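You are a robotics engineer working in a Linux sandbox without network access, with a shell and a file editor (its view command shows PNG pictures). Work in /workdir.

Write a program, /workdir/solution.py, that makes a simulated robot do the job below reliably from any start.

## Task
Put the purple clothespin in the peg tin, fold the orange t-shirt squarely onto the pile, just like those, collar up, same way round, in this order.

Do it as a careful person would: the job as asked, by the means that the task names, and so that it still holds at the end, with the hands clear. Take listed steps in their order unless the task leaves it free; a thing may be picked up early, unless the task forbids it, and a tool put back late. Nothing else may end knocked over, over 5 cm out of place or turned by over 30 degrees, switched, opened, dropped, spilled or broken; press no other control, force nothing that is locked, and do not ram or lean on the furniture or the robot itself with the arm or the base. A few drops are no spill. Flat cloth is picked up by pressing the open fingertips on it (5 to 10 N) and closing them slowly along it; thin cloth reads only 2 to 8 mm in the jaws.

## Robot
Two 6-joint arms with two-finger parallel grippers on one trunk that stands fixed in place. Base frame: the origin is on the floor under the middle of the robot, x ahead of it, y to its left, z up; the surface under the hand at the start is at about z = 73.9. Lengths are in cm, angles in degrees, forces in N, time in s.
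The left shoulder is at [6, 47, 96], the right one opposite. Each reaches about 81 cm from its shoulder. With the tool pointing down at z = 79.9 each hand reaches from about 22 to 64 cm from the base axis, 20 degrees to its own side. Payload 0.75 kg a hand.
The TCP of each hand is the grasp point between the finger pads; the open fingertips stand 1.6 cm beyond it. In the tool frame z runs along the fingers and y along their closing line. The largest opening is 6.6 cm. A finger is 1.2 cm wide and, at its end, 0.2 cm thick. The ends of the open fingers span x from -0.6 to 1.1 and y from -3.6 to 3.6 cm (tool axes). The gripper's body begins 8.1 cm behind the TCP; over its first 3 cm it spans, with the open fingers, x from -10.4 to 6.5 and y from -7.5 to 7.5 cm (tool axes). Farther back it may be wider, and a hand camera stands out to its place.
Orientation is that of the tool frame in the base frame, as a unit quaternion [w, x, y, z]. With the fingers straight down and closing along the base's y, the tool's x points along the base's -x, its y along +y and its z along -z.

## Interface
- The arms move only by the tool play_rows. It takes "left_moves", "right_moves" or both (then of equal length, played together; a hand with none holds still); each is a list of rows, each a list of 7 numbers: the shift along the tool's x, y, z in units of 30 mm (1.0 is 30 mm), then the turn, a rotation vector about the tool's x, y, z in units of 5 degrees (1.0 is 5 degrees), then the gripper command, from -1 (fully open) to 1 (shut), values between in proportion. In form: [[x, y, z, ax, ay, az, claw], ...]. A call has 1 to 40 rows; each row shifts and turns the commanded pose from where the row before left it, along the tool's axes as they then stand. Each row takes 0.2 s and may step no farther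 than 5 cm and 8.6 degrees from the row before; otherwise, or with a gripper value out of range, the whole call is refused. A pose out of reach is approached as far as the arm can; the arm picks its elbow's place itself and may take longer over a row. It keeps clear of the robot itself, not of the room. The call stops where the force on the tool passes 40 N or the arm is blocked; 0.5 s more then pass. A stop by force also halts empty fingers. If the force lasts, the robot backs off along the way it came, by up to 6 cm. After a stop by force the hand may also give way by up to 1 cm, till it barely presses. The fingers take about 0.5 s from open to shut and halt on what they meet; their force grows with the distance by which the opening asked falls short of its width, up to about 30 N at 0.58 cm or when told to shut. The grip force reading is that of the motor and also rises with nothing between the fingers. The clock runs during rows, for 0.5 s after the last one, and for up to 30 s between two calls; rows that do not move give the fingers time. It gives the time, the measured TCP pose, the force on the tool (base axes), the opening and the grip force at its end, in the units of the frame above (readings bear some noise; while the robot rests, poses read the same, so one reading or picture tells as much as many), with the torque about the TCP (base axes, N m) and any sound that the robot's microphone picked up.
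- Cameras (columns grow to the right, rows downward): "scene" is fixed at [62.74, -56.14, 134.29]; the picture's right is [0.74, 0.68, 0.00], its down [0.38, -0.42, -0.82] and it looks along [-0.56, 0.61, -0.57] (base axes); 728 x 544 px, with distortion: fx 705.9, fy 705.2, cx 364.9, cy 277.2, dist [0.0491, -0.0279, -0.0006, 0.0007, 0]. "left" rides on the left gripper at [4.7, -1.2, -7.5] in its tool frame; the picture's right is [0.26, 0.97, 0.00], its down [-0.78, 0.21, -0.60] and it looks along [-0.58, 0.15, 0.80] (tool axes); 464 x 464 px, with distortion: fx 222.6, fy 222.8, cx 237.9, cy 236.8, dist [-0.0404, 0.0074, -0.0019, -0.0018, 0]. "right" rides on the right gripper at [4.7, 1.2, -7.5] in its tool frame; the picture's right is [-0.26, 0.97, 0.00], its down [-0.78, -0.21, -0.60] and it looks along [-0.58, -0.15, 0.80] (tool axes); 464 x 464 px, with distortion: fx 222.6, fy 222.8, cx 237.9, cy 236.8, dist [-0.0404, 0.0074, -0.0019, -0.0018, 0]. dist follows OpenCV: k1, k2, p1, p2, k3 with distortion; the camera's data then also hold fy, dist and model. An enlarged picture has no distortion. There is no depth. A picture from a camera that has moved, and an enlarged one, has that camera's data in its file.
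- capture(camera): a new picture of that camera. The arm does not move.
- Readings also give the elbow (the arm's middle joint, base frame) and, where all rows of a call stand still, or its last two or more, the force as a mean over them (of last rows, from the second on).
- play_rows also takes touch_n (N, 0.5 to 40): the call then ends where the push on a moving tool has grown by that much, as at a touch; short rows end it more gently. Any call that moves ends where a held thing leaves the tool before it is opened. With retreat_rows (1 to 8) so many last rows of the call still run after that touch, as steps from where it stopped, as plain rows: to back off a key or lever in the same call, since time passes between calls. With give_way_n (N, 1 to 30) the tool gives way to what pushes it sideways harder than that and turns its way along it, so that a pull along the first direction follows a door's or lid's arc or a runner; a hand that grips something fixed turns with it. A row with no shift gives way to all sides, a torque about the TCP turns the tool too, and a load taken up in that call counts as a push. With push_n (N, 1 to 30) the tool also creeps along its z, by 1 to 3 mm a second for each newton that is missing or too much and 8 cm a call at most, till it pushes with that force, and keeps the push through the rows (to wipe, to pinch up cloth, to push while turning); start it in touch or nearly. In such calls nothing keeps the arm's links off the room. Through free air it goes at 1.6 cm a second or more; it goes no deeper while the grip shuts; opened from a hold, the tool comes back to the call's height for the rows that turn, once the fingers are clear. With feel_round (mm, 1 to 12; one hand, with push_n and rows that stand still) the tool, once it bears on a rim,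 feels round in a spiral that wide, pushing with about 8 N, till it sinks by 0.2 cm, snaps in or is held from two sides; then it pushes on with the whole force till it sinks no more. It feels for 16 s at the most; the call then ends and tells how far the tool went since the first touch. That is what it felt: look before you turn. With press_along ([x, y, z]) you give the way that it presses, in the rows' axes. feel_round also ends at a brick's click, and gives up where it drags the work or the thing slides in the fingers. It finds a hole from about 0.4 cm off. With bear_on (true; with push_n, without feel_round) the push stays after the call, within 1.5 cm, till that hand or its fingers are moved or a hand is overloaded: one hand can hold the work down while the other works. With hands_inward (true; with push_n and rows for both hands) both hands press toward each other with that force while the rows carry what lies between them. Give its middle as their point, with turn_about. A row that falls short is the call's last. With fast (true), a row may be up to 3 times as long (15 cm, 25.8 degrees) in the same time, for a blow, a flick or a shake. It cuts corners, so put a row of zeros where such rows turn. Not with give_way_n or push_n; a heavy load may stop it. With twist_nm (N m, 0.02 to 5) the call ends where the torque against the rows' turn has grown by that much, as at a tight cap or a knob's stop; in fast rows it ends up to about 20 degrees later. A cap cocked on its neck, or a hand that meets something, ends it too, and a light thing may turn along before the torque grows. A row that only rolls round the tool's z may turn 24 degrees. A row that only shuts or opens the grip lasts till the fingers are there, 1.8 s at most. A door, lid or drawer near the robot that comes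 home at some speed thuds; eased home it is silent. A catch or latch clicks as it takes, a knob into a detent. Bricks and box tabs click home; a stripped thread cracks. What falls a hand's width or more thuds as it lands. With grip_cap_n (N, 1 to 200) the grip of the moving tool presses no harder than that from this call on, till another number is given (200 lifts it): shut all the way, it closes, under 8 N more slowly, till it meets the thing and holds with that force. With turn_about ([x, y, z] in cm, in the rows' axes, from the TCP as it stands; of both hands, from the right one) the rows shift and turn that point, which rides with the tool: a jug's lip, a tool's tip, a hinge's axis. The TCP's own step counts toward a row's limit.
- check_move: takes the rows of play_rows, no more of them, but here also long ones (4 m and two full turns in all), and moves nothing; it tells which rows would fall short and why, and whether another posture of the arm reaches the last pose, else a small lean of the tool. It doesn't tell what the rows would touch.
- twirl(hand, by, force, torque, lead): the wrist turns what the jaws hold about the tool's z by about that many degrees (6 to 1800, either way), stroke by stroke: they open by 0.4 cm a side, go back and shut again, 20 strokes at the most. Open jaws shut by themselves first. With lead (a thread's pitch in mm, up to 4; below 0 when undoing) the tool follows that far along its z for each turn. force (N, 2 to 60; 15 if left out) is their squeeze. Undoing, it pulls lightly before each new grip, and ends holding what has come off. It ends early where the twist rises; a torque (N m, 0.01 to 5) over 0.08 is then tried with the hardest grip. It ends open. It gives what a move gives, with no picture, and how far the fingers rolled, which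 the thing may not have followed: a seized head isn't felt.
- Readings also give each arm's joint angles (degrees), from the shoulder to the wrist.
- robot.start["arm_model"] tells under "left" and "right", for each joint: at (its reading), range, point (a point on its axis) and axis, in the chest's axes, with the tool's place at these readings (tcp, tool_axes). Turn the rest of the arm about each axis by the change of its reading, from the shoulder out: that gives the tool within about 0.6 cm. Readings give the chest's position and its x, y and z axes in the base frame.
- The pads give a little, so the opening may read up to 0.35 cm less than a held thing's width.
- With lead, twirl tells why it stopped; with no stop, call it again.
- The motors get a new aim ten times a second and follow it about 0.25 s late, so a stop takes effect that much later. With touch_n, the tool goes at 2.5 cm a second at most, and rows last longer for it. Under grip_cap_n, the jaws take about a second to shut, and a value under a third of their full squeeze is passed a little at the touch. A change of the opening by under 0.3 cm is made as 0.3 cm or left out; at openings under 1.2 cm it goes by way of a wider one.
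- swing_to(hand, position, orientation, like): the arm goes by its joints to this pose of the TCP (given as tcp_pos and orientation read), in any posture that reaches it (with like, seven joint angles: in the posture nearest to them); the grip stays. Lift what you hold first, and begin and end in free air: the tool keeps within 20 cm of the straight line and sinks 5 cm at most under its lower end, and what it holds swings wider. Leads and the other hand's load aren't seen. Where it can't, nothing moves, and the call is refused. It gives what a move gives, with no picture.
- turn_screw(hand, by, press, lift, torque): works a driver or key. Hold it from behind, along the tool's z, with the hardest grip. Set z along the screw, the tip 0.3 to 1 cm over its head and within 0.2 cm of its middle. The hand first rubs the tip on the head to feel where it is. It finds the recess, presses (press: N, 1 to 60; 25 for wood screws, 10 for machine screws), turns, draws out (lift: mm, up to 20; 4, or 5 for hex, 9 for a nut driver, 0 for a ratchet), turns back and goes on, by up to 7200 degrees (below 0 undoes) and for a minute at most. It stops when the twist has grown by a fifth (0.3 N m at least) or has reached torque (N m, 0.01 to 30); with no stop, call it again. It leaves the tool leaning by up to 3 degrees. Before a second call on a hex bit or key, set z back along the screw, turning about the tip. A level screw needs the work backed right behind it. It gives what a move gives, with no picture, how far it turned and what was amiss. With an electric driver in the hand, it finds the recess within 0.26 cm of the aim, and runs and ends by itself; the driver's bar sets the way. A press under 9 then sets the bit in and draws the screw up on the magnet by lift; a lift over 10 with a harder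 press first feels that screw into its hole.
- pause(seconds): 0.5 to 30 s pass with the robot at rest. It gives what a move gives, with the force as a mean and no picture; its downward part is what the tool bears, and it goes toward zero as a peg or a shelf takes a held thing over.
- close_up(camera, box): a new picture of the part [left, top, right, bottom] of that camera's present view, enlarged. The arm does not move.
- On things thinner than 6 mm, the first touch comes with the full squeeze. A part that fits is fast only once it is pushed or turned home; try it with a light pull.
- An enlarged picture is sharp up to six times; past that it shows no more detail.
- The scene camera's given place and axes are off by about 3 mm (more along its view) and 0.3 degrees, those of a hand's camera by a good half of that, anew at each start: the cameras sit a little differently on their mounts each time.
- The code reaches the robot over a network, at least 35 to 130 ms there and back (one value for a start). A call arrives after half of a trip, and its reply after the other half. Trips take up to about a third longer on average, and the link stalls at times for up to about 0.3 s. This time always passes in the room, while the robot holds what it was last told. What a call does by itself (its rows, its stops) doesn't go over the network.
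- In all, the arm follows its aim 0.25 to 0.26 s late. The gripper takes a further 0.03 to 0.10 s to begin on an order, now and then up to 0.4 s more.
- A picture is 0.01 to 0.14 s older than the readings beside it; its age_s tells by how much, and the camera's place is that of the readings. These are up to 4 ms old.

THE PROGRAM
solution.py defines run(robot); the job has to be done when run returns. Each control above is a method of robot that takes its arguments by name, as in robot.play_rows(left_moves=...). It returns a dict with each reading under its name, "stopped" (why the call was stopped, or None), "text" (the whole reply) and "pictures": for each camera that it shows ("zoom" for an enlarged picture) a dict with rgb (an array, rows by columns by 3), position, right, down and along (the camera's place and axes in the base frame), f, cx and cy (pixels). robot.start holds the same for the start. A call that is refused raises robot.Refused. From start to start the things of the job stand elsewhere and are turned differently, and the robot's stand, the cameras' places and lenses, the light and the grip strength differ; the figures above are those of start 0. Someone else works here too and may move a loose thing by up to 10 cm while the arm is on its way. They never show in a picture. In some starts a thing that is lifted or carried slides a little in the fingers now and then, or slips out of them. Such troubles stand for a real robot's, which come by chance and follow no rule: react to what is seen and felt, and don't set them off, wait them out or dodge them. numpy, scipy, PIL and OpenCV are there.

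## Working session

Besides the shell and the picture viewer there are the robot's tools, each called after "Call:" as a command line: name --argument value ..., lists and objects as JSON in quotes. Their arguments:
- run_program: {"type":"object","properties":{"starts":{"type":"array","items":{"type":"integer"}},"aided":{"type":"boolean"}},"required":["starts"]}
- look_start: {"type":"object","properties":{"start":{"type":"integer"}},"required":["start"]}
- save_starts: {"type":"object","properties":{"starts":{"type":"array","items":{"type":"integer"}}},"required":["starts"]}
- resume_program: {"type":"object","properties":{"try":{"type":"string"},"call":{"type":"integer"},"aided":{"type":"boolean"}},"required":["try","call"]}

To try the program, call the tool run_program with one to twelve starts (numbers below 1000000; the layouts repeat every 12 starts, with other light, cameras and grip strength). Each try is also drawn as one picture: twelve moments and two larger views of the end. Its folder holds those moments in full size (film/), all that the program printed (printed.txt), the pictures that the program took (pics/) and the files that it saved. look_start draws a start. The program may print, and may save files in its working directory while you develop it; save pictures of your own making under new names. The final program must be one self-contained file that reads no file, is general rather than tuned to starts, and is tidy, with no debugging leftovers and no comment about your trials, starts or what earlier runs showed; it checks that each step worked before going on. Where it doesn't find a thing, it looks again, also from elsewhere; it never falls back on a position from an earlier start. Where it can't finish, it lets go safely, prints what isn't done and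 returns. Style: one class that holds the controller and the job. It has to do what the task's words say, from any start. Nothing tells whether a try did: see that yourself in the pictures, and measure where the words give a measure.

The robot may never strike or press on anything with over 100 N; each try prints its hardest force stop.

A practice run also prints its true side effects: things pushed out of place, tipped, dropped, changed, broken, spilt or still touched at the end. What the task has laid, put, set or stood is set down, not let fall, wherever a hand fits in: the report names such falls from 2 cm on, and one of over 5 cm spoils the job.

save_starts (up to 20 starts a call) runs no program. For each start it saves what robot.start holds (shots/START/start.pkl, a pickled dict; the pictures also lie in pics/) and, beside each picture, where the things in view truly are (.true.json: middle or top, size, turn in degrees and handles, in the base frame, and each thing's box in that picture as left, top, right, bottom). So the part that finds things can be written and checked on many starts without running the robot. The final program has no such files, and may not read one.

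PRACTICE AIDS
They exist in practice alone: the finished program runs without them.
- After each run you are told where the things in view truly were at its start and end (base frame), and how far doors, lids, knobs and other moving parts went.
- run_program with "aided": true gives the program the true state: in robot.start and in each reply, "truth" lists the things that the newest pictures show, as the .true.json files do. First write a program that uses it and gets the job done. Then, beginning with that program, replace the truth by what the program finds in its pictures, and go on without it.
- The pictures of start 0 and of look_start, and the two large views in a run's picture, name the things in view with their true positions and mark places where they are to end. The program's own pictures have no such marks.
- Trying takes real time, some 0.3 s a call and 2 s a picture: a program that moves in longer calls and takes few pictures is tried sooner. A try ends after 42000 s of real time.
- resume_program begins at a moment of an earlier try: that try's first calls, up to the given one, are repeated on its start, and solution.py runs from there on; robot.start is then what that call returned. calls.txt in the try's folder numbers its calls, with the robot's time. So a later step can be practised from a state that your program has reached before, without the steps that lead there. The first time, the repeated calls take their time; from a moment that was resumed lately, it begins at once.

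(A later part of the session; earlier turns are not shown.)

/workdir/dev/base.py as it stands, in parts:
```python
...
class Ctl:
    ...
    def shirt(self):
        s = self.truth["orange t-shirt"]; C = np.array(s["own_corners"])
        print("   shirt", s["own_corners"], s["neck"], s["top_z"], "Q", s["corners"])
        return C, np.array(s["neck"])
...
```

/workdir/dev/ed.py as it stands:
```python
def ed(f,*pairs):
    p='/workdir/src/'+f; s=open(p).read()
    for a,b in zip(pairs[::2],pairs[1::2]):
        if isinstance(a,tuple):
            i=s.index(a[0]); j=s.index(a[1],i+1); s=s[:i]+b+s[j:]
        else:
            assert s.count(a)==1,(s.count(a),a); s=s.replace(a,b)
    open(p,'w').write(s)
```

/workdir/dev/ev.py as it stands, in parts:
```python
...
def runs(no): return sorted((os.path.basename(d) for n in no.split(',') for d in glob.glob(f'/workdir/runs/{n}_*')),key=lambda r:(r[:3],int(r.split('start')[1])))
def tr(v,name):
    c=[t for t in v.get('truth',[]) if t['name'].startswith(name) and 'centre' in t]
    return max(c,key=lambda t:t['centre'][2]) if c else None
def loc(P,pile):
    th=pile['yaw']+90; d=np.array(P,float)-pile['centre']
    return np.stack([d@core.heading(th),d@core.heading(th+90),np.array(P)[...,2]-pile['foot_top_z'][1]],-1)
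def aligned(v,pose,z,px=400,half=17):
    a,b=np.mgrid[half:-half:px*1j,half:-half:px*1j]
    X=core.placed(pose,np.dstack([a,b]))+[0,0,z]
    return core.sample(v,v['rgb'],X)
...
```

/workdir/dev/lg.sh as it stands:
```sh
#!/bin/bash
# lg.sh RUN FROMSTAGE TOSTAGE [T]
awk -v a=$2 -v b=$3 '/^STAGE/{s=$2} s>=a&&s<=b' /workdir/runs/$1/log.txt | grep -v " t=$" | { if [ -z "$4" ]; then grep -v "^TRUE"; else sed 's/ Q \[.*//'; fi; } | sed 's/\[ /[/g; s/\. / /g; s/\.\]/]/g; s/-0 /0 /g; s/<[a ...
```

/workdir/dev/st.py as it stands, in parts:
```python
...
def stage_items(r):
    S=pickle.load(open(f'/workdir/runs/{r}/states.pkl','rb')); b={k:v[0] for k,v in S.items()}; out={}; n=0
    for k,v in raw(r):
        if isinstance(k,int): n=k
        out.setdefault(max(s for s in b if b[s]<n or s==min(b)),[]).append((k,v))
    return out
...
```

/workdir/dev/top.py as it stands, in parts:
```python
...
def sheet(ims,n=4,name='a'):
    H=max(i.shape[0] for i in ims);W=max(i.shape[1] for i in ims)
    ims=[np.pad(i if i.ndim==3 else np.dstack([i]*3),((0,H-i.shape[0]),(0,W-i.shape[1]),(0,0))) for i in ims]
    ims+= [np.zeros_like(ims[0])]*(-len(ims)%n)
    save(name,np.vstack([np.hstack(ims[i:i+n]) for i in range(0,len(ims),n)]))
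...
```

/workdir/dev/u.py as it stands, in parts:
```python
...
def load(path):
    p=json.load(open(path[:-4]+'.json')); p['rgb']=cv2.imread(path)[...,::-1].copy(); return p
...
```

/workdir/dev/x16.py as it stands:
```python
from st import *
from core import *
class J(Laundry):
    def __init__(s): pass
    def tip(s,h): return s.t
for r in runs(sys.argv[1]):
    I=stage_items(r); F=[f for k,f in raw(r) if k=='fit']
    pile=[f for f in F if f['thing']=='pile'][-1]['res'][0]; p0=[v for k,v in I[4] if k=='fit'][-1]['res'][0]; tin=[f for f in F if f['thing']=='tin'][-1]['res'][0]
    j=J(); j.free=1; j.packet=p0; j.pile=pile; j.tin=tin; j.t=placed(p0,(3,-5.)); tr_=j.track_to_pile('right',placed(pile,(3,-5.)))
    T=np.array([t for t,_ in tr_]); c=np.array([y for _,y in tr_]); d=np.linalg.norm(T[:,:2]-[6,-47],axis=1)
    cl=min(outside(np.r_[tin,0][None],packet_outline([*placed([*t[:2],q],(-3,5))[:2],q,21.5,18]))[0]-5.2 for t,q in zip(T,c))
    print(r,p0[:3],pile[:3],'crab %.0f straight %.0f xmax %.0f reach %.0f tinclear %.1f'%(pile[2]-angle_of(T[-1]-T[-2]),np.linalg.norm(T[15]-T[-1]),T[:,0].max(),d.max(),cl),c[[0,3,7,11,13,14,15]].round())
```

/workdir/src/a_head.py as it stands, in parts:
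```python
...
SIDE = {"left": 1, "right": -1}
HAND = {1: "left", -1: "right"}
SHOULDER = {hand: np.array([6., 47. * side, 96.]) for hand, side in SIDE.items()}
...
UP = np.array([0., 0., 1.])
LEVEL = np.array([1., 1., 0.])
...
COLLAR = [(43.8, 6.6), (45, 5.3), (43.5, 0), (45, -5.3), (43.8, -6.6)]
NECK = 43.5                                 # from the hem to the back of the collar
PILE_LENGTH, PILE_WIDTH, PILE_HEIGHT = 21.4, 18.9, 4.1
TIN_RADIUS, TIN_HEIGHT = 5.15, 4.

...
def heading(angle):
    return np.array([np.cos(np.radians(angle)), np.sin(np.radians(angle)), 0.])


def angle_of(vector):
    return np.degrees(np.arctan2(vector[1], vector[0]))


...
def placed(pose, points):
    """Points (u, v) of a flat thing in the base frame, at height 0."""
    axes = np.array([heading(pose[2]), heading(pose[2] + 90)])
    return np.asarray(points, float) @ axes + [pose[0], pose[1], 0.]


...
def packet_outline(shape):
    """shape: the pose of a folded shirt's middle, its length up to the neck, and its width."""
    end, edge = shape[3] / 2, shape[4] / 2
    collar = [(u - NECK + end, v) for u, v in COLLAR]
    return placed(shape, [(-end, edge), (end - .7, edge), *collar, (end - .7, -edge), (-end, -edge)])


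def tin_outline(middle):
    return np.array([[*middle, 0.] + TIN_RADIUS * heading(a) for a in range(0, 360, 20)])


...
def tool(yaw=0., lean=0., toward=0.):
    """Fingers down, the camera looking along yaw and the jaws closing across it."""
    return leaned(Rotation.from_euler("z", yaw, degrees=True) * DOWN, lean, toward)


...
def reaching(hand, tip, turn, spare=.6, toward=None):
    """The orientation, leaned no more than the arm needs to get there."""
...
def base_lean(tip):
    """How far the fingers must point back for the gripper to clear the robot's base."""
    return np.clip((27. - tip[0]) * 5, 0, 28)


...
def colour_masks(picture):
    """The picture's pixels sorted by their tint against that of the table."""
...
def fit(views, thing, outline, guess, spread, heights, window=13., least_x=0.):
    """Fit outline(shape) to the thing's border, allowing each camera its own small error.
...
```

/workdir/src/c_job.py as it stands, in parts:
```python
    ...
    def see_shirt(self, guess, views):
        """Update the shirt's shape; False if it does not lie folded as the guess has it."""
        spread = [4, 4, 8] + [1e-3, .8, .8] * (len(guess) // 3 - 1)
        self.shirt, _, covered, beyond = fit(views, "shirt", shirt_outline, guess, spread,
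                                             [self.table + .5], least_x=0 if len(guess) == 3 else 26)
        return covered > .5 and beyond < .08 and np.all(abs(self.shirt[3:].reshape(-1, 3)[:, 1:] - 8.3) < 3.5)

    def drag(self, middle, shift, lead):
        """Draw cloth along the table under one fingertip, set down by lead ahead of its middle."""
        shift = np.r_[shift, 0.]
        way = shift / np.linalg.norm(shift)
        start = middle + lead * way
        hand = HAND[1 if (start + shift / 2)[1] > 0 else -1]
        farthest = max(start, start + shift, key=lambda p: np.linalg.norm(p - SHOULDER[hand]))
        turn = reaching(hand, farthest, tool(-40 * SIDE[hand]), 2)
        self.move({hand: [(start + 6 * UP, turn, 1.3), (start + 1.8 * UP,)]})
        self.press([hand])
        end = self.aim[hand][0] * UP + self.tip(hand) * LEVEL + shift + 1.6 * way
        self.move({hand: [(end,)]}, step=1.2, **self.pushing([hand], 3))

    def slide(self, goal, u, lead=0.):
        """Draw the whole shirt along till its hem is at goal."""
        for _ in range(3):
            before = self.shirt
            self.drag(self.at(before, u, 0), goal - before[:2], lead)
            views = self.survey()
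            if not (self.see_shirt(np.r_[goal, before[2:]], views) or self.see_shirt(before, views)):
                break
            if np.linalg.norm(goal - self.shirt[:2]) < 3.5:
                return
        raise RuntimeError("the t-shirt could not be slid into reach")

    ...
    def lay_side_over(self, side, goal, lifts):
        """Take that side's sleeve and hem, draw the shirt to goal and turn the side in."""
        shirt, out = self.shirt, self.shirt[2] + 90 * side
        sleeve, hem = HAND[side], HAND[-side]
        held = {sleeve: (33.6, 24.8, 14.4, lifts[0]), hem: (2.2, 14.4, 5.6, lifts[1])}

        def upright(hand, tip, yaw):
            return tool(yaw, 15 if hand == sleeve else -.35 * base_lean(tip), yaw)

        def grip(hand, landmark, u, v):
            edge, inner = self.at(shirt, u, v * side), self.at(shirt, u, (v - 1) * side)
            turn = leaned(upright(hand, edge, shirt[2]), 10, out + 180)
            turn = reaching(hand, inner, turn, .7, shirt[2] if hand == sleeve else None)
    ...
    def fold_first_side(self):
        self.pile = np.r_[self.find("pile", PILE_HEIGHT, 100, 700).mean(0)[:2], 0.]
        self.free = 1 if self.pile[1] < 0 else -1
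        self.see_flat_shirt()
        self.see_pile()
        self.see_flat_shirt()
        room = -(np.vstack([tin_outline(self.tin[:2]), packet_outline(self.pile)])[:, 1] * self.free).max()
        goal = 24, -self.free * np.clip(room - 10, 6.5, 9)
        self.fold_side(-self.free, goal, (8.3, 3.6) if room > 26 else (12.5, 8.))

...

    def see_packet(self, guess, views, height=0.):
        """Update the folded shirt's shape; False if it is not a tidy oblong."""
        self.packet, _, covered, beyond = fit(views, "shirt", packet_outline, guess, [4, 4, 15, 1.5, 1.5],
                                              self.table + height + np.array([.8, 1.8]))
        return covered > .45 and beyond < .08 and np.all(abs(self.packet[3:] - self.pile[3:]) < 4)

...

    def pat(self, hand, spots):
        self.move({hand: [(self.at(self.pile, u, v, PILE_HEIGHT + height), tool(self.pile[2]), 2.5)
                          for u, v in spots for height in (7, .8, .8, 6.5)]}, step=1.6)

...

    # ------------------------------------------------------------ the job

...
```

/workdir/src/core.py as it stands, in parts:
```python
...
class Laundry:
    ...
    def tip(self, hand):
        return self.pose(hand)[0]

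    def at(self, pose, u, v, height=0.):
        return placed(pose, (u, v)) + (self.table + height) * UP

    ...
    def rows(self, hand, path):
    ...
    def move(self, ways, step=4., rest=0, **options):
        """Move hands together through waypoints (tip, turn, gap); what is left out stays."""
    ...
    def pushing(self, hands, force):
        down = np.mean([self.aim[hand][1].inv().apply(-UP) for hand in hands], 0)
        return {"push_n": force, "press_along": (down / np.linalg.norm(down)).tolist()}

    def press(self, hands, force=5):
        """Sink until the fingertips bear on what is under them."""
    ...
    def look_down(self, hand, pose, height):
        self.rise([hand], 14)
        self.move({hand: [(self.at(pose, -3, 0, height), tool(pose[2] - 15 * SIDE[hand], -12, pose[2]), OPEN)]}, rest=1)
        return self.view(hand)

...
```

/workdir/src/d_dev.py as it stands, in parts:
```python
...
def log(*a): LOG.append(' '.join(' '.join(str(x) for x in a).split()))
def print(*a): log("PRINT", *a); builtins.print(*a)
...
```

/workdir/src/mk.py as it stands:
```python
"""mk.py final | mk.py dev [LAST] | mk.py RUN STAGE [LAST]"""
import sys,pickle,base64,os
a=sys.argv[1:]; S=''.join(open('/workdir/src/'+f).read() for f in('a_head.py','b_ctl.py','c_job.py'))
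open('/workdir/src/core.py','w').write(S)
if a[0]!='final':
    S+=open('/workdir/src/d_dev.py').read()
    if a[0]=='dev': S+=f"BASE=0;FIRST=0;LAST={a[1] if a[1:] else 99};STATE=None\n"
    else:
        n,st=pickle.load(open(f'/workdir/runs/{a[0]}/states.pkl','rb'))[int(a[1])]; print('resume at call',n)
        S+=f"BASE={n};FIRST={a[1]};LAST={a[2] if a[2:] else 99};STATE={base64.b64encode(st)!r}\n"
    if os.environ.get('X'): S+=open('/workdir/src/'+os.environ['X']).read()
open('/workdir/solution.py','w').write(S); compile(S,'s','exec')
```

View /workdir/pics/a.png

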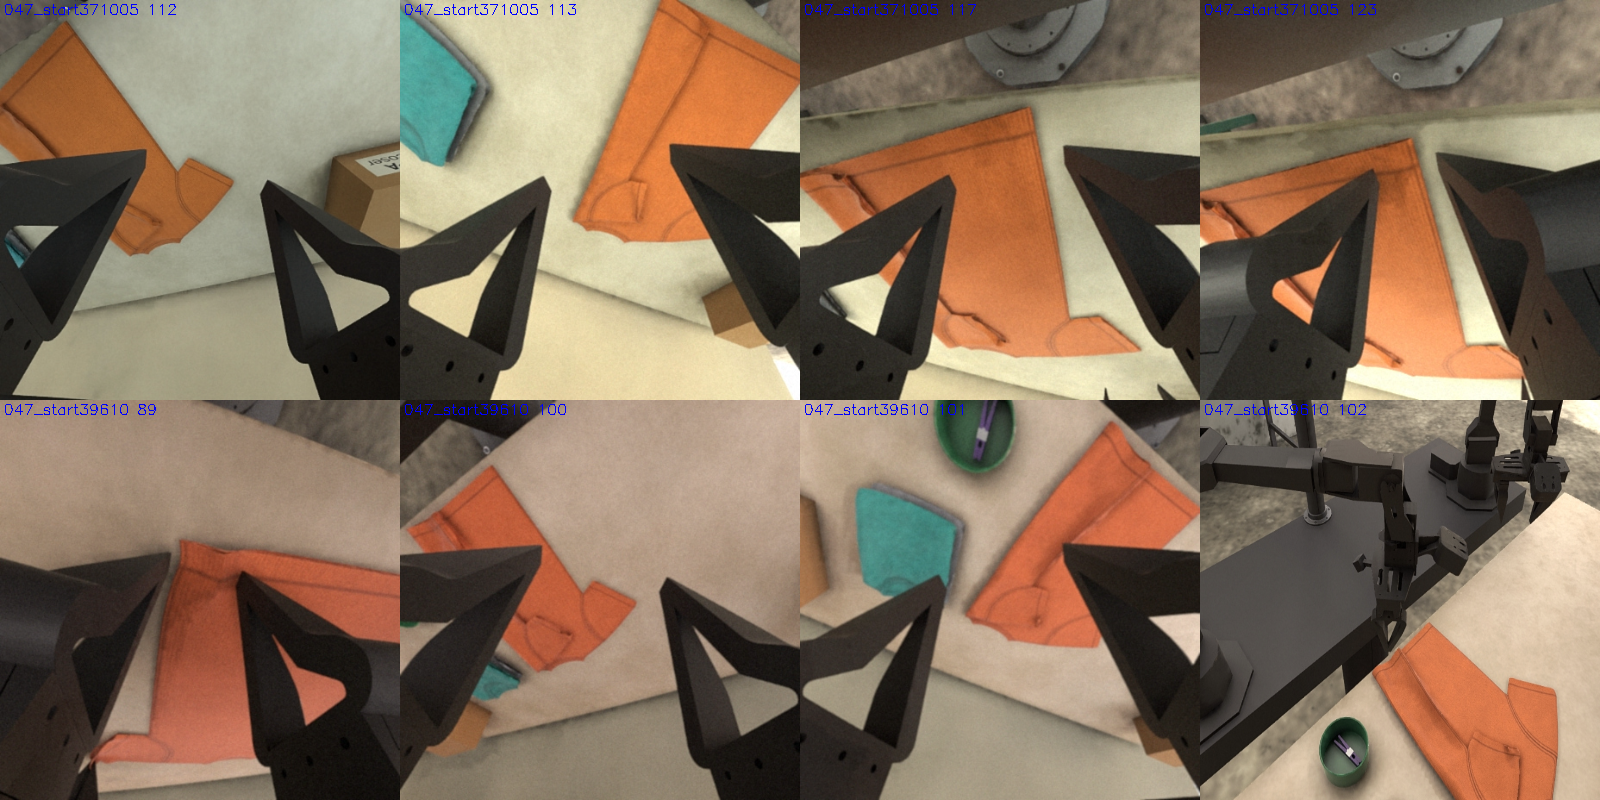

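```bash
cd /workdir/dev && cat > x20.py <<'E'
from st import *
import re
for s in (1,2):
  print('stage',s)
  for r in runs(sys.argv[1]):
    I=stage_items(r)
    if s not in I: continue
    L=open(f'/workdir/runs/{r}/log.txt').read(); W={k:v for k,v in I[s] if isinstance(k,int)}
    n=[int(m) for m in re.findall(r'^(\d+) let_go<lay_side_over',L,re.M) if int(m) in W]
    if not n: continue
    n=n[0]; h='left' if s==1 else 'right'; g='right' if s==1 else 'left'; a,b=W[n-1],W[n]
    F=[v for k,v in I[s] if k=='fit' and len(v['guess'])==3+3*s][0]; x=F['res'][0]; d=x[:3]-F['guess'][:3]
    o=f"{r[9:]:>6} pose err {d[0]:4.1f} {d[1]:4.1f} {d[2]:4.1f} w {x[-2]:4.1f} {x[-1]:4.1f} cov {F['res'][2]:.2f} Fz {a[h+'_force'][2]:2.0f} gap {a[h+'_finger_gap']:.2f} dt {b['time_s']-a['time_s']:.1f}"
    ta=[tr(W[k],'orange') for k in W if k<n and tr(W[k],'orange')]; tb=[tr(W[k],'orange') for k in W if n<k<n+4 and tr(W[k],'orange')]
    if ta:
        A=np.array(ta[-1]['own_corners']); B=np.array(tb[-1]['own_corners']); z=ta[-1]['neck'][2]; i,j=((0,3),(1,2))[s-1]
        o+=f" hem z {A[i,2]-z:.1f} moved {B[i,1]-A[i,1]:4.1f} | sleeve z {A[j,2]-z:.1f} moved {B[j,1]-A[j,1]:4.1f}"
    print(o)
E
python3 x20.py 043,047
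```

```text
stage 1
  1200 pose err -1.3 -1.2  3.1 w  6.2  9.3 cov 1.00 Fz  1 gap 0.23 dt 7.1 hem z 1.6 moved  3.6 | sleeve z 1.6 moved  2.6
  1201 pose err -2.2  0.2 -0.2 w  6.7  9.1 cov 1.00 Fz  1 gap 0.20 dt 7.2 hem z 1.5 moved  2.5 | sleeve z 1.5 moved  2.1
  1202 pose err -1.4 -0.9  2.9 w  5.8  9.1 cov 1.00 Fz  1 gap 0.22 dt 2.8 hem z 1.3 moved  2.9 | sleeve z 1.2 moved  3.1
  1203 pose err  0.0  0.5  0.5 w  7.0  9.7 cov 1.00 Fz  2 gap 0.21 dt 2.5 hem z 1.9 moved  3.3 | sleeve z 1.9 moved  2.3
  1204 pose err -1.6 -0.2  2.0 w  6.4 10.1 cov 1.00 Fz -1 gap 0.34 dt 7.2 hem z 0.6 moved  2.9 | sleeve z 1.5 moved  1.9
  1205 pose err -1.6 -1.2  3.7 w  7.7  8.7 cov 1.00 Fz -0 gap 0.20 dt 2.6 hem z 0.4 moved  2.4 | sleeve z 1.5 moved  4.0
  1206 pose err -1.1 -0.4  2.0 w  6.7  8.4 cov 1.00 Fz -0 gap 0.20 dt 2.7 hem z 0.8 moved  2.9 | sleeve z 1.8 moved  3.4
  1207 pose err -0.1  1.2 -1.4 w  7.4  8.9 cov 1.00 Fz  1 gap 0.19 dt 7.3 hem z 0.9 moved  3.5 | sleeve z 1.6 moved  2.3
  1208 pose err  0.6  0.4 -0.2 w  7.3  8.6 cov 1.00 Fz  0 gap 0.10 dt 7.2 hem z 0.7 moved  2.3 | sleeve z 1.6 moved  0.2
  1209 pose err -1.2 -0.3  1.3 w  7.6  9.7 cov 1.00 Fz -0 gap 0.24 dt 2.6 hem z 1.6 moved  2.6 | sleeve z 0.6 moved  2.7
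  1210 pose err  0.9  0.8 -0.8 w  8.6  9.2 cov 1.00 Fz -1 gap 0.19 dt 2.7 hem z 1.5 moved  2.1 | sleeve z 1.9 moved  2.4
  1211 pose err -0.7  1.0 -0.4 w  8.0  9.1 cov 1.00 Fz  1 gap 0.18 dt 2.5 hem z 0.3 moved  2.3 | sleeve z 1.6 moved  1.9
 15608 pose err -0.7  1.0 -0.1 w  8.3  9.5 cov 1.00 Fz  1 gap 0.21 dt 2.6 hem z 0.8 moved  2.6 | sleeve z 1.6 moved  2.4
 39610 pose err -1.2 -1.0  1.9 w  4.3  9.0 cov 1.00 Fz -0 gap 0.32 dt 7.2 hem z 0.5 moved  5.3 | sleeve z 1.6 moved  3.5
 48002 pose err -2.7 -2.8  3.5 w  5.9  9.1 cov 1.00 Fz  2 gap 0.16 dt 3.6 hem z 2.2 moved  3.1 | sleeve z 1.4 moved  1.2
 61204 pose err -0.1  0.2  1.2 w  8.6  9.6 cov 1.00 Fz -0 gap 0.18 dt 2.6 hem z 1.7 moved  1.2 | sleeve z 1.8 moved  2.1
 83406 pose err -1.5  0.7 -0.8 w  7.8  9.1 cov 1.00 Fz -0 gap 0.19 dt 2.5 hem z 1.6 moved  2.4 | sleeve z 1.0 moved  1.9
270009 pose err -1.5  0.5  0.2 w  6.6  9.9 cov 1.00 Fz -0 gap 0.18 dt 2.5 hem z 0.6 moved  2.5 | sleeve z 0.7 moved  1.9
360000 pose err -1.8 -2.1  4.8 w  5.5  9.1 cov 1.00 Fz  0 gap 0.22 dt 7.1 hem z 1.6 moved  3.5 | sleeve z 1.8 moved  3.4
371005 pose err -1.5 -1.9  5.2 w  7.4  9.6 cov 1.00 Fz -1 gap 0.18 dt 2.6 hem z 1.3 moved  0.4 | sleeve z 1.7 moved  2.2
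410003 pose err  0.1  1.2 -0.4 w  7.7  9.7 cov 1.00 Fz  0 gap 0.18 dt 2.7 hem z 2.3 moved  3.2 | sleeve z 1.8 moved  2.2
593007 pose err -1.4 -1.2  4.3 w  5.8  9.1 cov 1.00 Fz  2 gap 0.24 dt 2.5 hem z 1.8 moved  3.6 | sleeve z 1.4 moved  2.6
725009 pose err -0.9 -0.9  2.5 w  6.7  9.4 cov 1.00 Fz  2 gap 0.21 dt 2.5 hem z 1.8 moved  3.1 | sleeve z 1.6 moved  3.9
940015 pose err  0.0  1.2 -0.2 w  7.4  9.4 cov 1.00 Fz  2 gap 0.18 dt 2.6 hem z 0.2 moved  3.0 | sleeve z 1.9 moved  3.0
stage 2
  1200 pose err -1.1 -0.2  0.8 w  9.0  8.9 cov 1.00 Fz  0 gap 0.21 dt 2.6 hem z 1.9 moved -2.6 | sleeve z 1.9 moved -2.0
  1201 pose err -1.0 -0.9  0.6 w  8.6  9.9 cov 1.00 Fz -0 gap 0.22 dt 7.2 hem z 2.6 moved -3.8 | sleeve z 1.8 moved -0.5
  1202 pose err -1.7 -2.1  1.6 w  8.6  8.5 cov 1.00 Fz -2 gap 0.37 dt 7.3 hem z 1.1 moved -4.9 | sleeve z 1.8 moved -2.8
  1203 pose err -1.3  0.2 -0.8 w  8.3  8.8 cov 1.00 Fz -2 gap 0.34 dt 2.6 hem z 2.1 moved -3.2 | sleeve z 1.9 moved -1.8
  1204 pose err -1.7 -0.7  0.7 w  8.8  9.1 cov 1.00 Fz -1 gap 0.26 dt 2.6 hem z 1.5 moved -2.1 | sleeve z 1.7 moved -2.4
  1205 pose err -2.4 -1.3  2.0 w  9.0  8.7 cov 1.00 Fz -1 gap 0.23 dt 2.4 hem z 1.3 moved -1.2 | sleeve z 2.0 moved -1.6
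  1206 pose err -1.3 -1.3  2.7 w  9.1  8.7 cov 1.00 Fz -1 gap 0.20 dt 2.7 hem z 1.3 moved -2.1 | sleeve z 2.0 moved -2.2
  1207 pose err -1.4 -0.7 -1.3 w  8.8  8.4 cov 1.00 Fz -1 gap 0.22 dt 7.2 hem z 1.1 moved -2.4 | sleeve z 1.7 moved -3.0
  1208 pose err -1.2  0.0 -2.4 w  8.0  9.2 cov 1.00 Fz -1 gap 0.26 dt 2.5 hem z 0.5 moved -3.9 | sleeve z 1.6 moved -3.0
  1209 pose err  0.4 -1.9  2.6 w  9.4  9.8 cov 1.00 Fz -0 gap 0.21 dt 2.6 hem z 2.1 moved -1.5 | sleeve z 1.3 moved -0.8
  1210 pose err  0.2 -1.7  2.6 w  7.6  8.6 cov 1.00 Fz  1 gap 0.35 dt 2.7 hem z 0.9 moved -3.1 | sleeve z 1.8 moved -2.7
  1211 pose err -2.2  0.7 -4.7 w  7.9  9.1 cov 1.00 Fz -1 gap 0.35 dt 2.4 hem z 0.8 moved  1.1 | sleeve z 2.0 moved -4.0
 15608 pose err -1.8  0.9 -4.8 w  8.1  9.3 cov 1.00 Fz -1 gap 0.41 dt 7.2 hem z 0.7 moved -2.6 | sleeve z 1.6 moved -2.4
 48002 pose err -1.3 -1.2 -0.7 w  9.4  8.3 cov 1.00 Fz -1 gap 0.13 dt 2.6 hem z 1.7 moved -0.5 | sleeve z 2.0 moved -3.1
 61204 pose err -1.9 -0.8  0.5 w  8.9  8.4 cov 1.00 Fz -1 gap 0.21 dt 2.6 hem z 2.0 moved -2.2 | sleeve z 1.1 moved -2.9
 83406 pose err -1.6 -1.3  1.0 w  9.3  9.1 cov 1.00 Fz -1 gap 0.22 dt 2.5 hem z 1.3 moved -1.7 | sleeve z 2.2 moved -2.5
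270009 pose err  0.3 -2.0  3.1 w  9.5  9.3 cov 1.00 Fz -1 gap 0.20 dt 2.5 hem z 2.0 moved -2.1 | sleeve z 2.4 moved -1.8
360000 pose err -1.5 -1.0  0.5 w  9.6  9.1 cov 1.00 Fz -0 gap 0.18 dt 2.6 hem z 0.7 moved -1.3 | sleeve z 2.2 moved -2.2
410003 pose err -1.5  0.2 -0.4 w  7.9  8.9 cov 1.00 Fz -1 gap 0.51 dt 2.7 hem z 0.9 moved -4.0 | sleeve z 1.6 moved -2.0
593007 pose err -1.6 -1.5 -0.1 w  9.1  9.0 cov 1.00 Fz  0 gap 0.21 dt 7.2 hem z 1.7 moved -2.9 | sleeve z 1.4 moved -3.3
725009 pose err -2.4 -1.1  1.7 w  9.0  8.1 cov 1.00 Fz  0 gap 0.45 dt 7.2 hem z 2.0 moved -2.6 | sleeve z 1.9 moved -3.9
940015 pose err -1.5 -0.0  0.7 w  8.0  8.8 cov 1.00 Fz -1 gap 0.35 dt 2.6 hem z 1.0 moved -2.9 | sleeve z 1.9 moved -2.1
```

```bash
cd /workdir/dev && ./lg.sh 047_start270009 4 6 | grep -v "rise\|survey" | cut -c1-200; python3 x16.py 047 2>&1 | head -3; python3 - <<'E'
from st import *
r='047_start270009'; T=[]
for s,I in stage_items(r).items():
    for k,v in I:
        if k=='fit' and v['thing']=='shirt' and v['outline']=='packet_outline':
            for w in v['views'][:2]:
                im=aligned(dec(w),v['guess'] if s==6 else v['res'][0],np.mean(v['args'][1]),400,17); cv2.putText(im,f's{s}',(3,14),0,.5,(0,0,255)); T.append(im)
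sheet(T,4)
E
```

```text
STAGE 4 turn_packet call 167 table 74.45 squint [1.1 -2 1.6] [0 2.4 -3.2] w=1524
168 look_down t=189.6 | r [50.1 -42.4 98.6] d=[-0.5 0.7 0.1] l=12 F=[-4 0 -1] g=6.59/0
170 look_down t=191.0 | r [50.7 -42.3 88.2] d=[-0.2 0.8 0.8] l=12 F=[0 0 1] g=6.59/0
FIT pile [53.7 -43.7 -9.5 20.8 18.1] cov 0.99 out 0.00 guess [53.9 -43.5 -8.7]
172 pinch t=193.5 | l [47.3 5.4 77.6] d=[-0.2 0.5 0 ] l=7 F=[-3 4 -1] g=5.96/0
LM [0.8 0.9]
174 pinch t=194.3 | l [47.7 5 75.9] d=[-0.6 0 -0.1] l=6 F=[-4 4 1] g=4.56/0
175 settle t=195.1 | l [48.1 4.8 75.8] d=[-0.7 -0.1 -0.3] l=6 F=[-4 3 1] g=4.56/0
176 press t=196.6 | l [48.2 4.8 74.5] d=[-0.6 -0.2 -1.5] l=6 F=[-4 4 3] g=4.56/0
177 press t=197.8 | l [48.4 4.6 74.4] d=[-0.5 -0.3 0.5] l=7 F=[-4 3 5] g=4.58/0
LM [-0.1 1.5]
179 pinch t=203.5 | l [48.4 4.4 74.6] d=[-0.4 -0.5 0.7] l=7 F=[-2 0 6] g=0.43/7
180 pinch t=204.9 | l [47.8 5 75.1] d=[-0.6 0.6 -1.8] l=7 F=[1 0 -1] g=0.41/7
181 tow_round t=213.4 | l [36.9 22.7 78.2] d=[2.1 10.7 0.7] l=1 F=[2 -1 -1] g=0.39/6
182 tow_round t=215.8 | l [34.7 12.3 78.3] d=[-0.2 0.3 0.8] l=0 F=[-2 2 0] g=0.39/6
183 let_go t=218.1 | l [32.6 11.9 81.3] d=[0 0.5 -0.8] l=1 F=[2 -2 -1] g=1.99/0
FIT shirt [42.6 14.9 9.4 21.4 19 ] cov 0.97 out 0.00 guess [43.3 14.7 15 ]
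STAGE 5 stack_packet call 188 table 74.45 squint [1.1 -2 1.6] [0 2.4 -3.2] w=1970
189 park t=225.2 | l [36.1 38.2 100.6] d=[0.1 0.2 0.2] l=1 F=[2 1 1] g=6.57/0
190 look_down t=227.6 | r [39.4 14.4 96.1] d=[-0.3 0 -0.4] l=36 F=[-2 -3 0] g=6.59/0 !! rightrm can: row 9 (row 9: the arm is stretched; short by 0.5 cm and 1.0 degrees)
192 look_down t=229.0 | r [39.7 14.4 85.3] d=[0 0 -0.1] l=30 F=[0 0 0] g=6.59/0
FIT shirt [43.7 16.7 11.1 20.6 19.3] cov 0.68 out 0.00 guess [42.6 14.9 9.4]
194 scoop t=231.0 | r [46.5 7.9 78.8] d=[0 0.2 0.9] l=48 F=[0 1 0] g=6.01/0
195 press t=232.6 | r [46.4 7.7 77 ] d=[-0.1 0 -1.5] l=48 F=[-1 -1 1] g=6.01/0
196 press t=233.7 | r [46.4 7.8 76.9] d=[-0.1 0 0.3] l=48 F=[-4 -7 8] g=5.96/0
197 scoop t=235.7 | r [46.4 12 77.2] d=[0.9 -0.9 0.7] l=48 F=[-3 -6 4] g=6.01/0
198 scoop t=237.7 | r [45.8 12.4 76.5] d=[-0.8 1.2 1 ] l=49 F=[0 3 5] g=0.95/33
199 carry t=246.3 | r [54.6 -43.1 86.2] d=[0.4 6 6.1] l=3 F=[3 0 -1] g=0.9/32
200 carry t=248.0 | r [54.3 -48.5 80.9] d=[0.1 0.6 0.9] l=3 F=[0 1 1] g=0.9/32
201 settle t=248.8 | r [54.2 -48.7 80.4] d=[0.1 0.9 0.5] l=3 F=[2 1 3] g=0.9/32
202 tow_onto_pile t=251.1 | r [53.1 -50.9 85.3] d=[-0.7 0.7 -1.6] l=4 F=[0 0 -3] g=5.0/0
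STAGE 6 square_up call 202 table 74.45 squint [1.1 -2 1.6] [0 2.4 -3.2] w=2371
203 pat t=259.3 | r [50 -49 84.6] d=[-0.6 0.3 -0.4] l=2 F=[1 0 -1] g=2.51/0
205 look_down t=261.4 | r [50.2 -42.9 90 ] d=[-0.5 0.3 0.5] l=13 F=[-4 0 0] g=6.58/0
207 look_down t=262.8 | r [50.4 -42.9 97.7] d=[-0.3 0.3 -0.8] l=14 F=[-1 0 0] g=6.58/0
FIT shirt [51.9 -44.3 -6.7 19 18.4] cov 0.82 out 0.00 guess [53.7 -43.7 -9.5]
PRINT Stopped because the t-shirt does not lie square on the pile Not done: making it smooth and square there
047_start15608 [43.  14.  16.6] [ 54.6 -36.6  -7.3] crab 85 straight 12 xmax 61 reach 70 tinclear 9.1 [19. 24. 23. 13.  4. -2. -7.]
Traceback (most recent call last):
  File "/workdir/dev/x16.py", line 8, in <module>
```

View /workdir/pics/a.png

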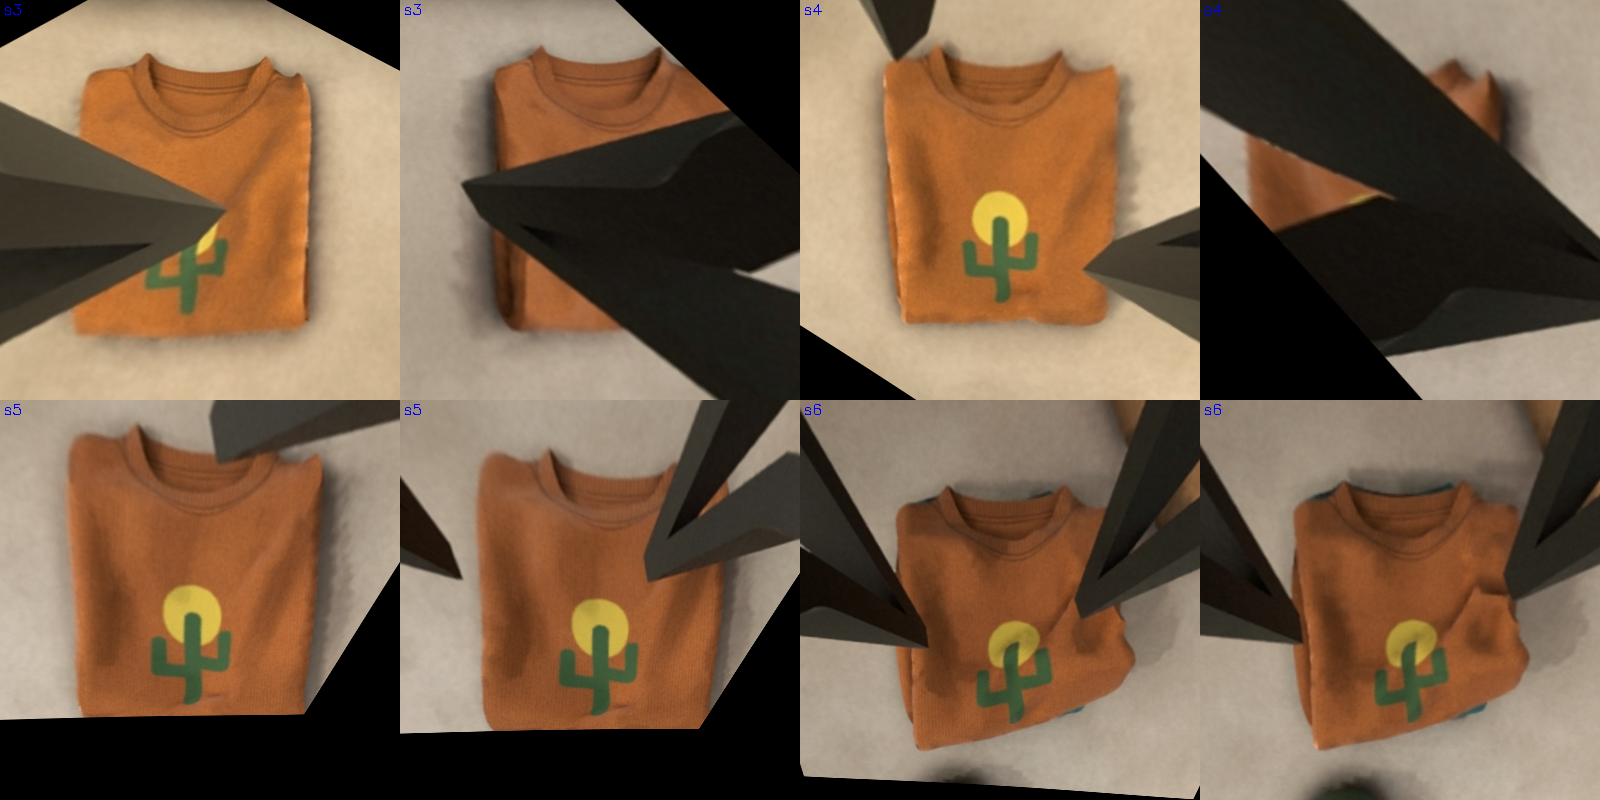

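```bash
cd /workdir/dev && python3 - <<'E'
from ed import ed
ed('a_head.py',"def tin_outline(middle):",'''def skewed_outline(shape):
    """shape: a folded shirt's corners, from the fold's left end round by the collar."""
    corners = np.c_[np.reshape(shape, (4, 2)), np.zeros(4)]
    top = *(corners[1, :2] + corners[2, :2]) / 2, angle_of(corners[1] - corners[2]) - 90
    return np.vstack([corners[:2], placed(top, np.subtract(COLLAR, (NECK - .7, 0))), corners[2:]])


def tin_outline(middle):''')
ed('c_job.py',"-.35 * base_lean(tip)","min(9 - base_lean(tip), 0)",
"(2.2, 14.4, 5.6, lifts[1])","(2.2, 14.4, 5.35, lifts[1])",
"covered > .5 and beyond < .08 and np.all(abs(self.shirt[3:].reshape(-1, 3)[:, 1:] - 8.3) < 3.5)",
"covered > .72 and beyond < .08 and np.all(abs(self.shirt[3:].reshape(-1, 3)[:, 1:] - 7.5) < 4.5)",
"goal = 24, -self.free","goal = 25, -self.free")
E
cd .. && python3 src/mk.py dev && cd dev && grep -h "^FIT shirt" ../runs/0{35,43,45,47}_*/log.txt | awk '{n=0; for(i=3;$i!="cov";i++) if($i~/[0-9]/) n++; if(n!=5) print n,$(i+1)}' | sort -k2 -n | head -12 | tr '\n' ';'; echo; cat > x21.py <<'E'
from st import *
T=[];E=[]
for r in runs(sys.argv[1]):
    I=stage_items(r); t=p=None
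    for k,v in I.get(6,[]):
        if isinstance(k,int): t=tr(v,'orange') or t; p=tr(v,'folded') or p
        if k=='fit' and v['thing']=='shirt':
            g=np.array(v['guess']); V=[dec(w) for w in v['views']]; V=[{**w,**core.colour_masks(w)} for w in V]
            q,_,c,b=core.fit(V,'shirt',core.skewed_outline,core.packet_outline(g)[[0,1,-2,-1],:2].ravel(),[3]*8,v['args'][1])
            A=np.array([core.heading(g[2]),core.heading(g[2]+90)])[:,:2]; C=(q.reshape(4,2)-g[:2])@A.T
            Q=loc(t['corners'],p); Q=Q[np.argsort(-np.arctan2(Q[:,1],Q[:,0]))][:,:2]; E.append((Q-C).ravel())
            im=aligned(V[-1],g,np.mean(v['args'][1]),266,16); O=(core.skewed_outline(q)[:,:2]-g[:2])@A.T
            px=lambda O:((16-O[:,::-1])*266/32).round().astype(np.int32)
            cv2.polylines(im,[px(O)],True,(0,0,255)); cv2.polylines(im,[px(core.packet_outline([0,0,0,*g[3:]])[:,:2])],True,(255,255,255)); cv2.putText(im,r,(3,14),0,.5,(0,0,255)); T.append(im)
print('truth-fit mean',np.mean(E,0),'sd',np.std(E,0)); sheet(T[-18:],6)
E
python3 x21.py 043,047
```

```text
6 0.26;6 0.26;3 0.56;3 0.62;3 0.62;3 0.62;3 0.79;3 0.79;3 0.80;3 0.81;3 0.81;3 0.81;
truth-fit mean [-0.4  0.   0.7 -0.1  1.   0.7 -0.3 -0. ] sd [0.3 0.4 0.7 0.7 0.8 0.8 0.3 0.4]
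```

View /workdir/pics/a.png

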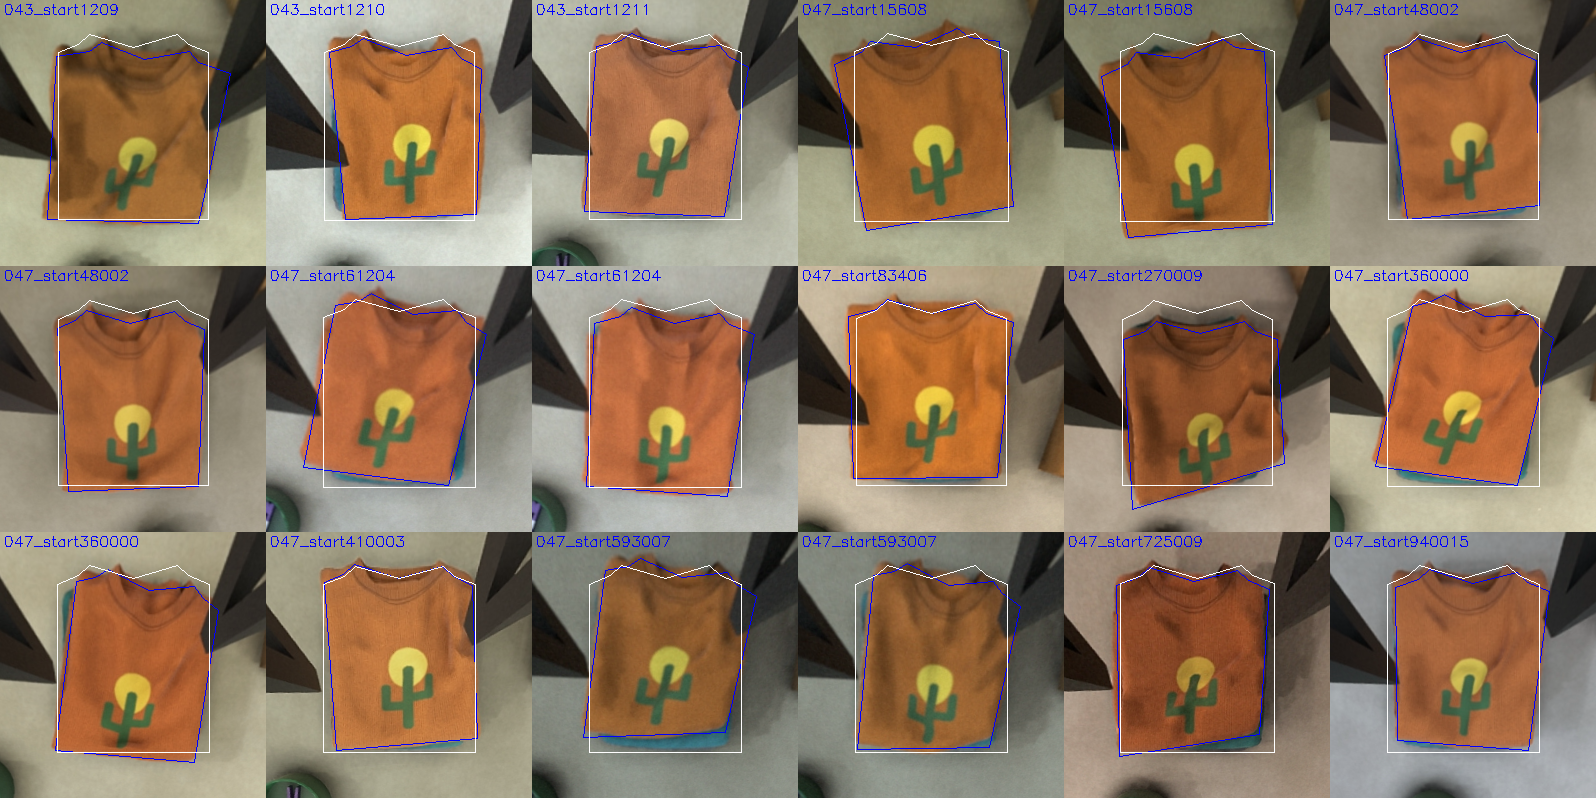

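```bash
cd /workdir/dev && cp ../src/c_job.py ../src/old_c_job_tug.txt && python3 - <<'E'
from ed import ed
ed('c_job.py',
("    def drag(self","    def slide("),
'''    def drag(self, middle, shift, lead=0., yaw=None):
        """Draw cloth along under one fingertip, set down by lead ahead of middle."""
        shift = np.r_[shift[:2], 0.]
        way = shift / np.linalg.norm(shift)
        start = middle + lead * way
        hand = HAND[1 if (start + shift / 2)[1] > 0 else -1]
        farthest = max(start, start + shift, key=lambda p: np.linalg.norm(p - SHOULDER[hand]))
        turn = reaching(hand, farthest, tool(-40 * SIDE[hand] if yaw is None else yaw), 2)
        self.move({hand: [(start + 6 * UP, turn, 1.3), (start + 1.8 * UP,)]})
        self.press([hand])
        end = self.aim[hand][0] * UP + self.tip(hand) * LEVEL + shift + 1.6 * way
        self.move({hand: [(end,)]}, step=1.2, **self.pushing([hand], 3))

''',
("    def pat(self","    # ------------------------------------------------------------ the job"),
'''    def see_corners(self, hand):
        """The stacked shirt's corners, and how far within the pile's each lies, lengthwise and across."""
        pile = self.pile
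        wanted = packet_outline(pile)[[0, 1, -2, -1]] - .5 * heading(pile[2])
        views = [self.look_down(hand, pile, height) for height in (15, 24)]
        shape, _, covered, beyond = fit(views, "shirt", skewed_outline, wanted[:, :2].ravel(), [3] * 8,
                                        self.table + PILE_HEIGHT + PACKET_EDGE)
        if covered < .45 or beyond > .08:
            raise RuntimeError("the t-shirt does not lie folded on the pile")
        corners = skewed_outline(shape)[[0, 1, -2, -1]]
        return corners, (wanted - corners) @ np.c_[heading(pile[2]), heading(pile[2] + 90)] * CORNERS

    def square_up(self):
        """Pat down what was gripped, then draw out whichever corner lies farthest in."""
        hand, yaw = HAND[-self.free], self.pile[2]
        self.move({hand: [(self.at(self.pile, u, -6 * self.free, PILE_HEIGHT + height), tool(yaw), 2.5)
                          for u in (2.5, 6, -2) for height in (7, .8, .8, 6.5)]}, step=1.6)
        corners, gaps = self.see_corners(hand)
        for _ in range(5):
            lengthwise = gaps[:, 0] - gaps[:, 0].reshape(2, 2).mean(1).min()
            pulls = np.maximum(np.c_[lengthwise, (gaps[:, 1] - gaps[::-1, 1]) / 2], 0)
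            worst = np.linalg.norm(pulls, axis=1).argmax()
            if np.linalg.norm(pulls[worst]) < 1:
                break
            spot = self.at([*corners[worst, :2], yaw], *-3 * CORNERS[worst], PILE_HEIGHT + 1)
            self.drag(spot, placed((0, 0, yaw), pulls[worst] * CORNERS[worst]), yaw=yaw)
            corners, gaps = self.see_corners(hand)
        if gaps.min() < -2 or gaps.max() > 3:
            raise RuntimeError("the t-shirt does not lie square on the pile")

''',
"def see_packet(self, guess, views, height=0.):","def see_packet(self, guess, views):",
"self.table + height + np.array([.8, 1.8]))","self.table + PACKET_EDGE)")
ed('a_head.py',"TIN_RADIUS, TIN_HEIGHT","""PACKET_EDGE = np.array([.8, 1.8])           # heights at which a folded shirt's outline shows
CORNERS = np.array([(-1, 1), (1, 1), (1, -1), (-1, -1)])
TIN_RADIUS, TIN_HEIGHT""")
E
cat > sq.py <<'E'
"""sq.py RUNNO [last]: every fit of the last stage (or first and last)"""
from st import *
T=[]
for r in runs(sys.argv[1]):
    I=stage_items(r); t=p=None; rows=[]
    g=pickle.loads(pickle.load(open(f'/workdir/runs/{r}/states.pkl','rb'))[6][1])['pile'] if 6 in I else None
    for k,v in I.get(6,[]):
        if isinstance(k,int): t=tr(v,'orange') or t; p=max([x for x in (tr(v,'folded'),p) if x],key=lambda x:x['centre'][2],default=None)
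        if k=='fit' and v['thing']=='shirt':
            q=v['res'][0]; A=np.array([core.heading(g[2]),core.heading(g[2]+90)])[:,:2]; C=(q.reshape(4,2)-g[:2])@A.T
            o=f"{r[9:]:>7} fit "+' '.join(f'{a:.1f},{b:.1f}' for a,b in C)
            if t: Q=loc(t['corners'],p); Q=Q[np.argsort(-np.arctan2(Q[:,1],Q[:,0]))]; o+=f" | neck {loc(t['neck'],p)[:2]} top {t['top_z']-p['foot_top_z'][1]:.1f} Q "+' '.join(f'{a:.1f},{b:.1f}' for a,b,_ in Q)
            im=aligned(dec(v['views'][-1]),g,np.mean(v['args'][1]),266,16); cv2.putText(im,f'{r} #{len(rows)}',(3,14),0,.5,(0,0,255))
            cv2.polylines(im,[((16-core.packet_outline([0,0,0,*g[3:]])[:,1::-1])*266/32).round().astype(np.int32)],True,(255,255,255)); rows.append((o,im))
    if sys.argv[2:]: rows=rows[:1]+rows[1:][-1:]
    for o,im in rows: print(o); T.append(im)
sheet(T,6)
E
cd .. && python3 src/mk.py 047_start270009 6
```

```text
resume at call 202
```

Call:
resume_program --try "047_start270009" --call 202 --aided true

```text
start 270009: the program ran to its end; ended at 325 s after 60 calls; force stops 0; side effects: none; picture: runs/048_start270009/film.png
truly, at the start (base frame, cm): purple clothespin middle [38.7, 24.7, 74.7], turned -160.0 degrees; peg tin top [31.1, -35.0, 74.7], turned -177.0 degrees; orange t-shirt middle [43.0, -3.7, 74.5], its own corners (two of the hem, then the upper outer ends) [[21.6, -22.5, 74.4], [18.4, 10.6, 74.4], [52.0, 22.5, 74.5], [56.9, -27.7, 74.5]], the middle of its top edge [63.2, -1.7, 74.4], 100% lying open; peg tin middle [31.1, -35.0, 76.2], turned -87.0 degrees; folded child t-shirt middle [54.0, -44.1, 77.3], turned -100.0 degrees; clothespin jaw middle [38.3, 25.4, 74.7], turned to -0.0 degrees (shut 0.0, open 14.0); folded child t-shirt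 middle [53.8, -43.8, 75.2], turned -103.0 degrees
truly, at the end (base frame, cm): purple clothespin middle [31.1, -34.9, 75.1], turned 176.0 degrees; orange t-shirt middle [52.2, -44.7, 79.6], its own corners (two of the hem, then the upper outer ends) [[59.8, -41.4, 79.3], [59.5, -48.6, 79.3], [57.4, -42.4, 79.5], [57.5, -50.3, 79.9]], the middle of its top edge [63.4, -46.7, 78.5], 29% lying open; peg tin middle [31.1, -35.0, 76.2], turned -87.0 degrees; clothespin jaw middle [31.1, -34.1, 75.1], turned to -0.0 degrees (shut 0.0, open 14.0); mending carton middle [55.5, 57.1, 80.2], turned -89.0 degrees; rag carton middle [69.4, -70.1, 80.2], turned -79.0 degrees
truly, parts that move: clothespin jaw turns from 0 (shut) to 14 (open) degrees: -0 at the start, -0 to -0 on the way, -0 at the end
```

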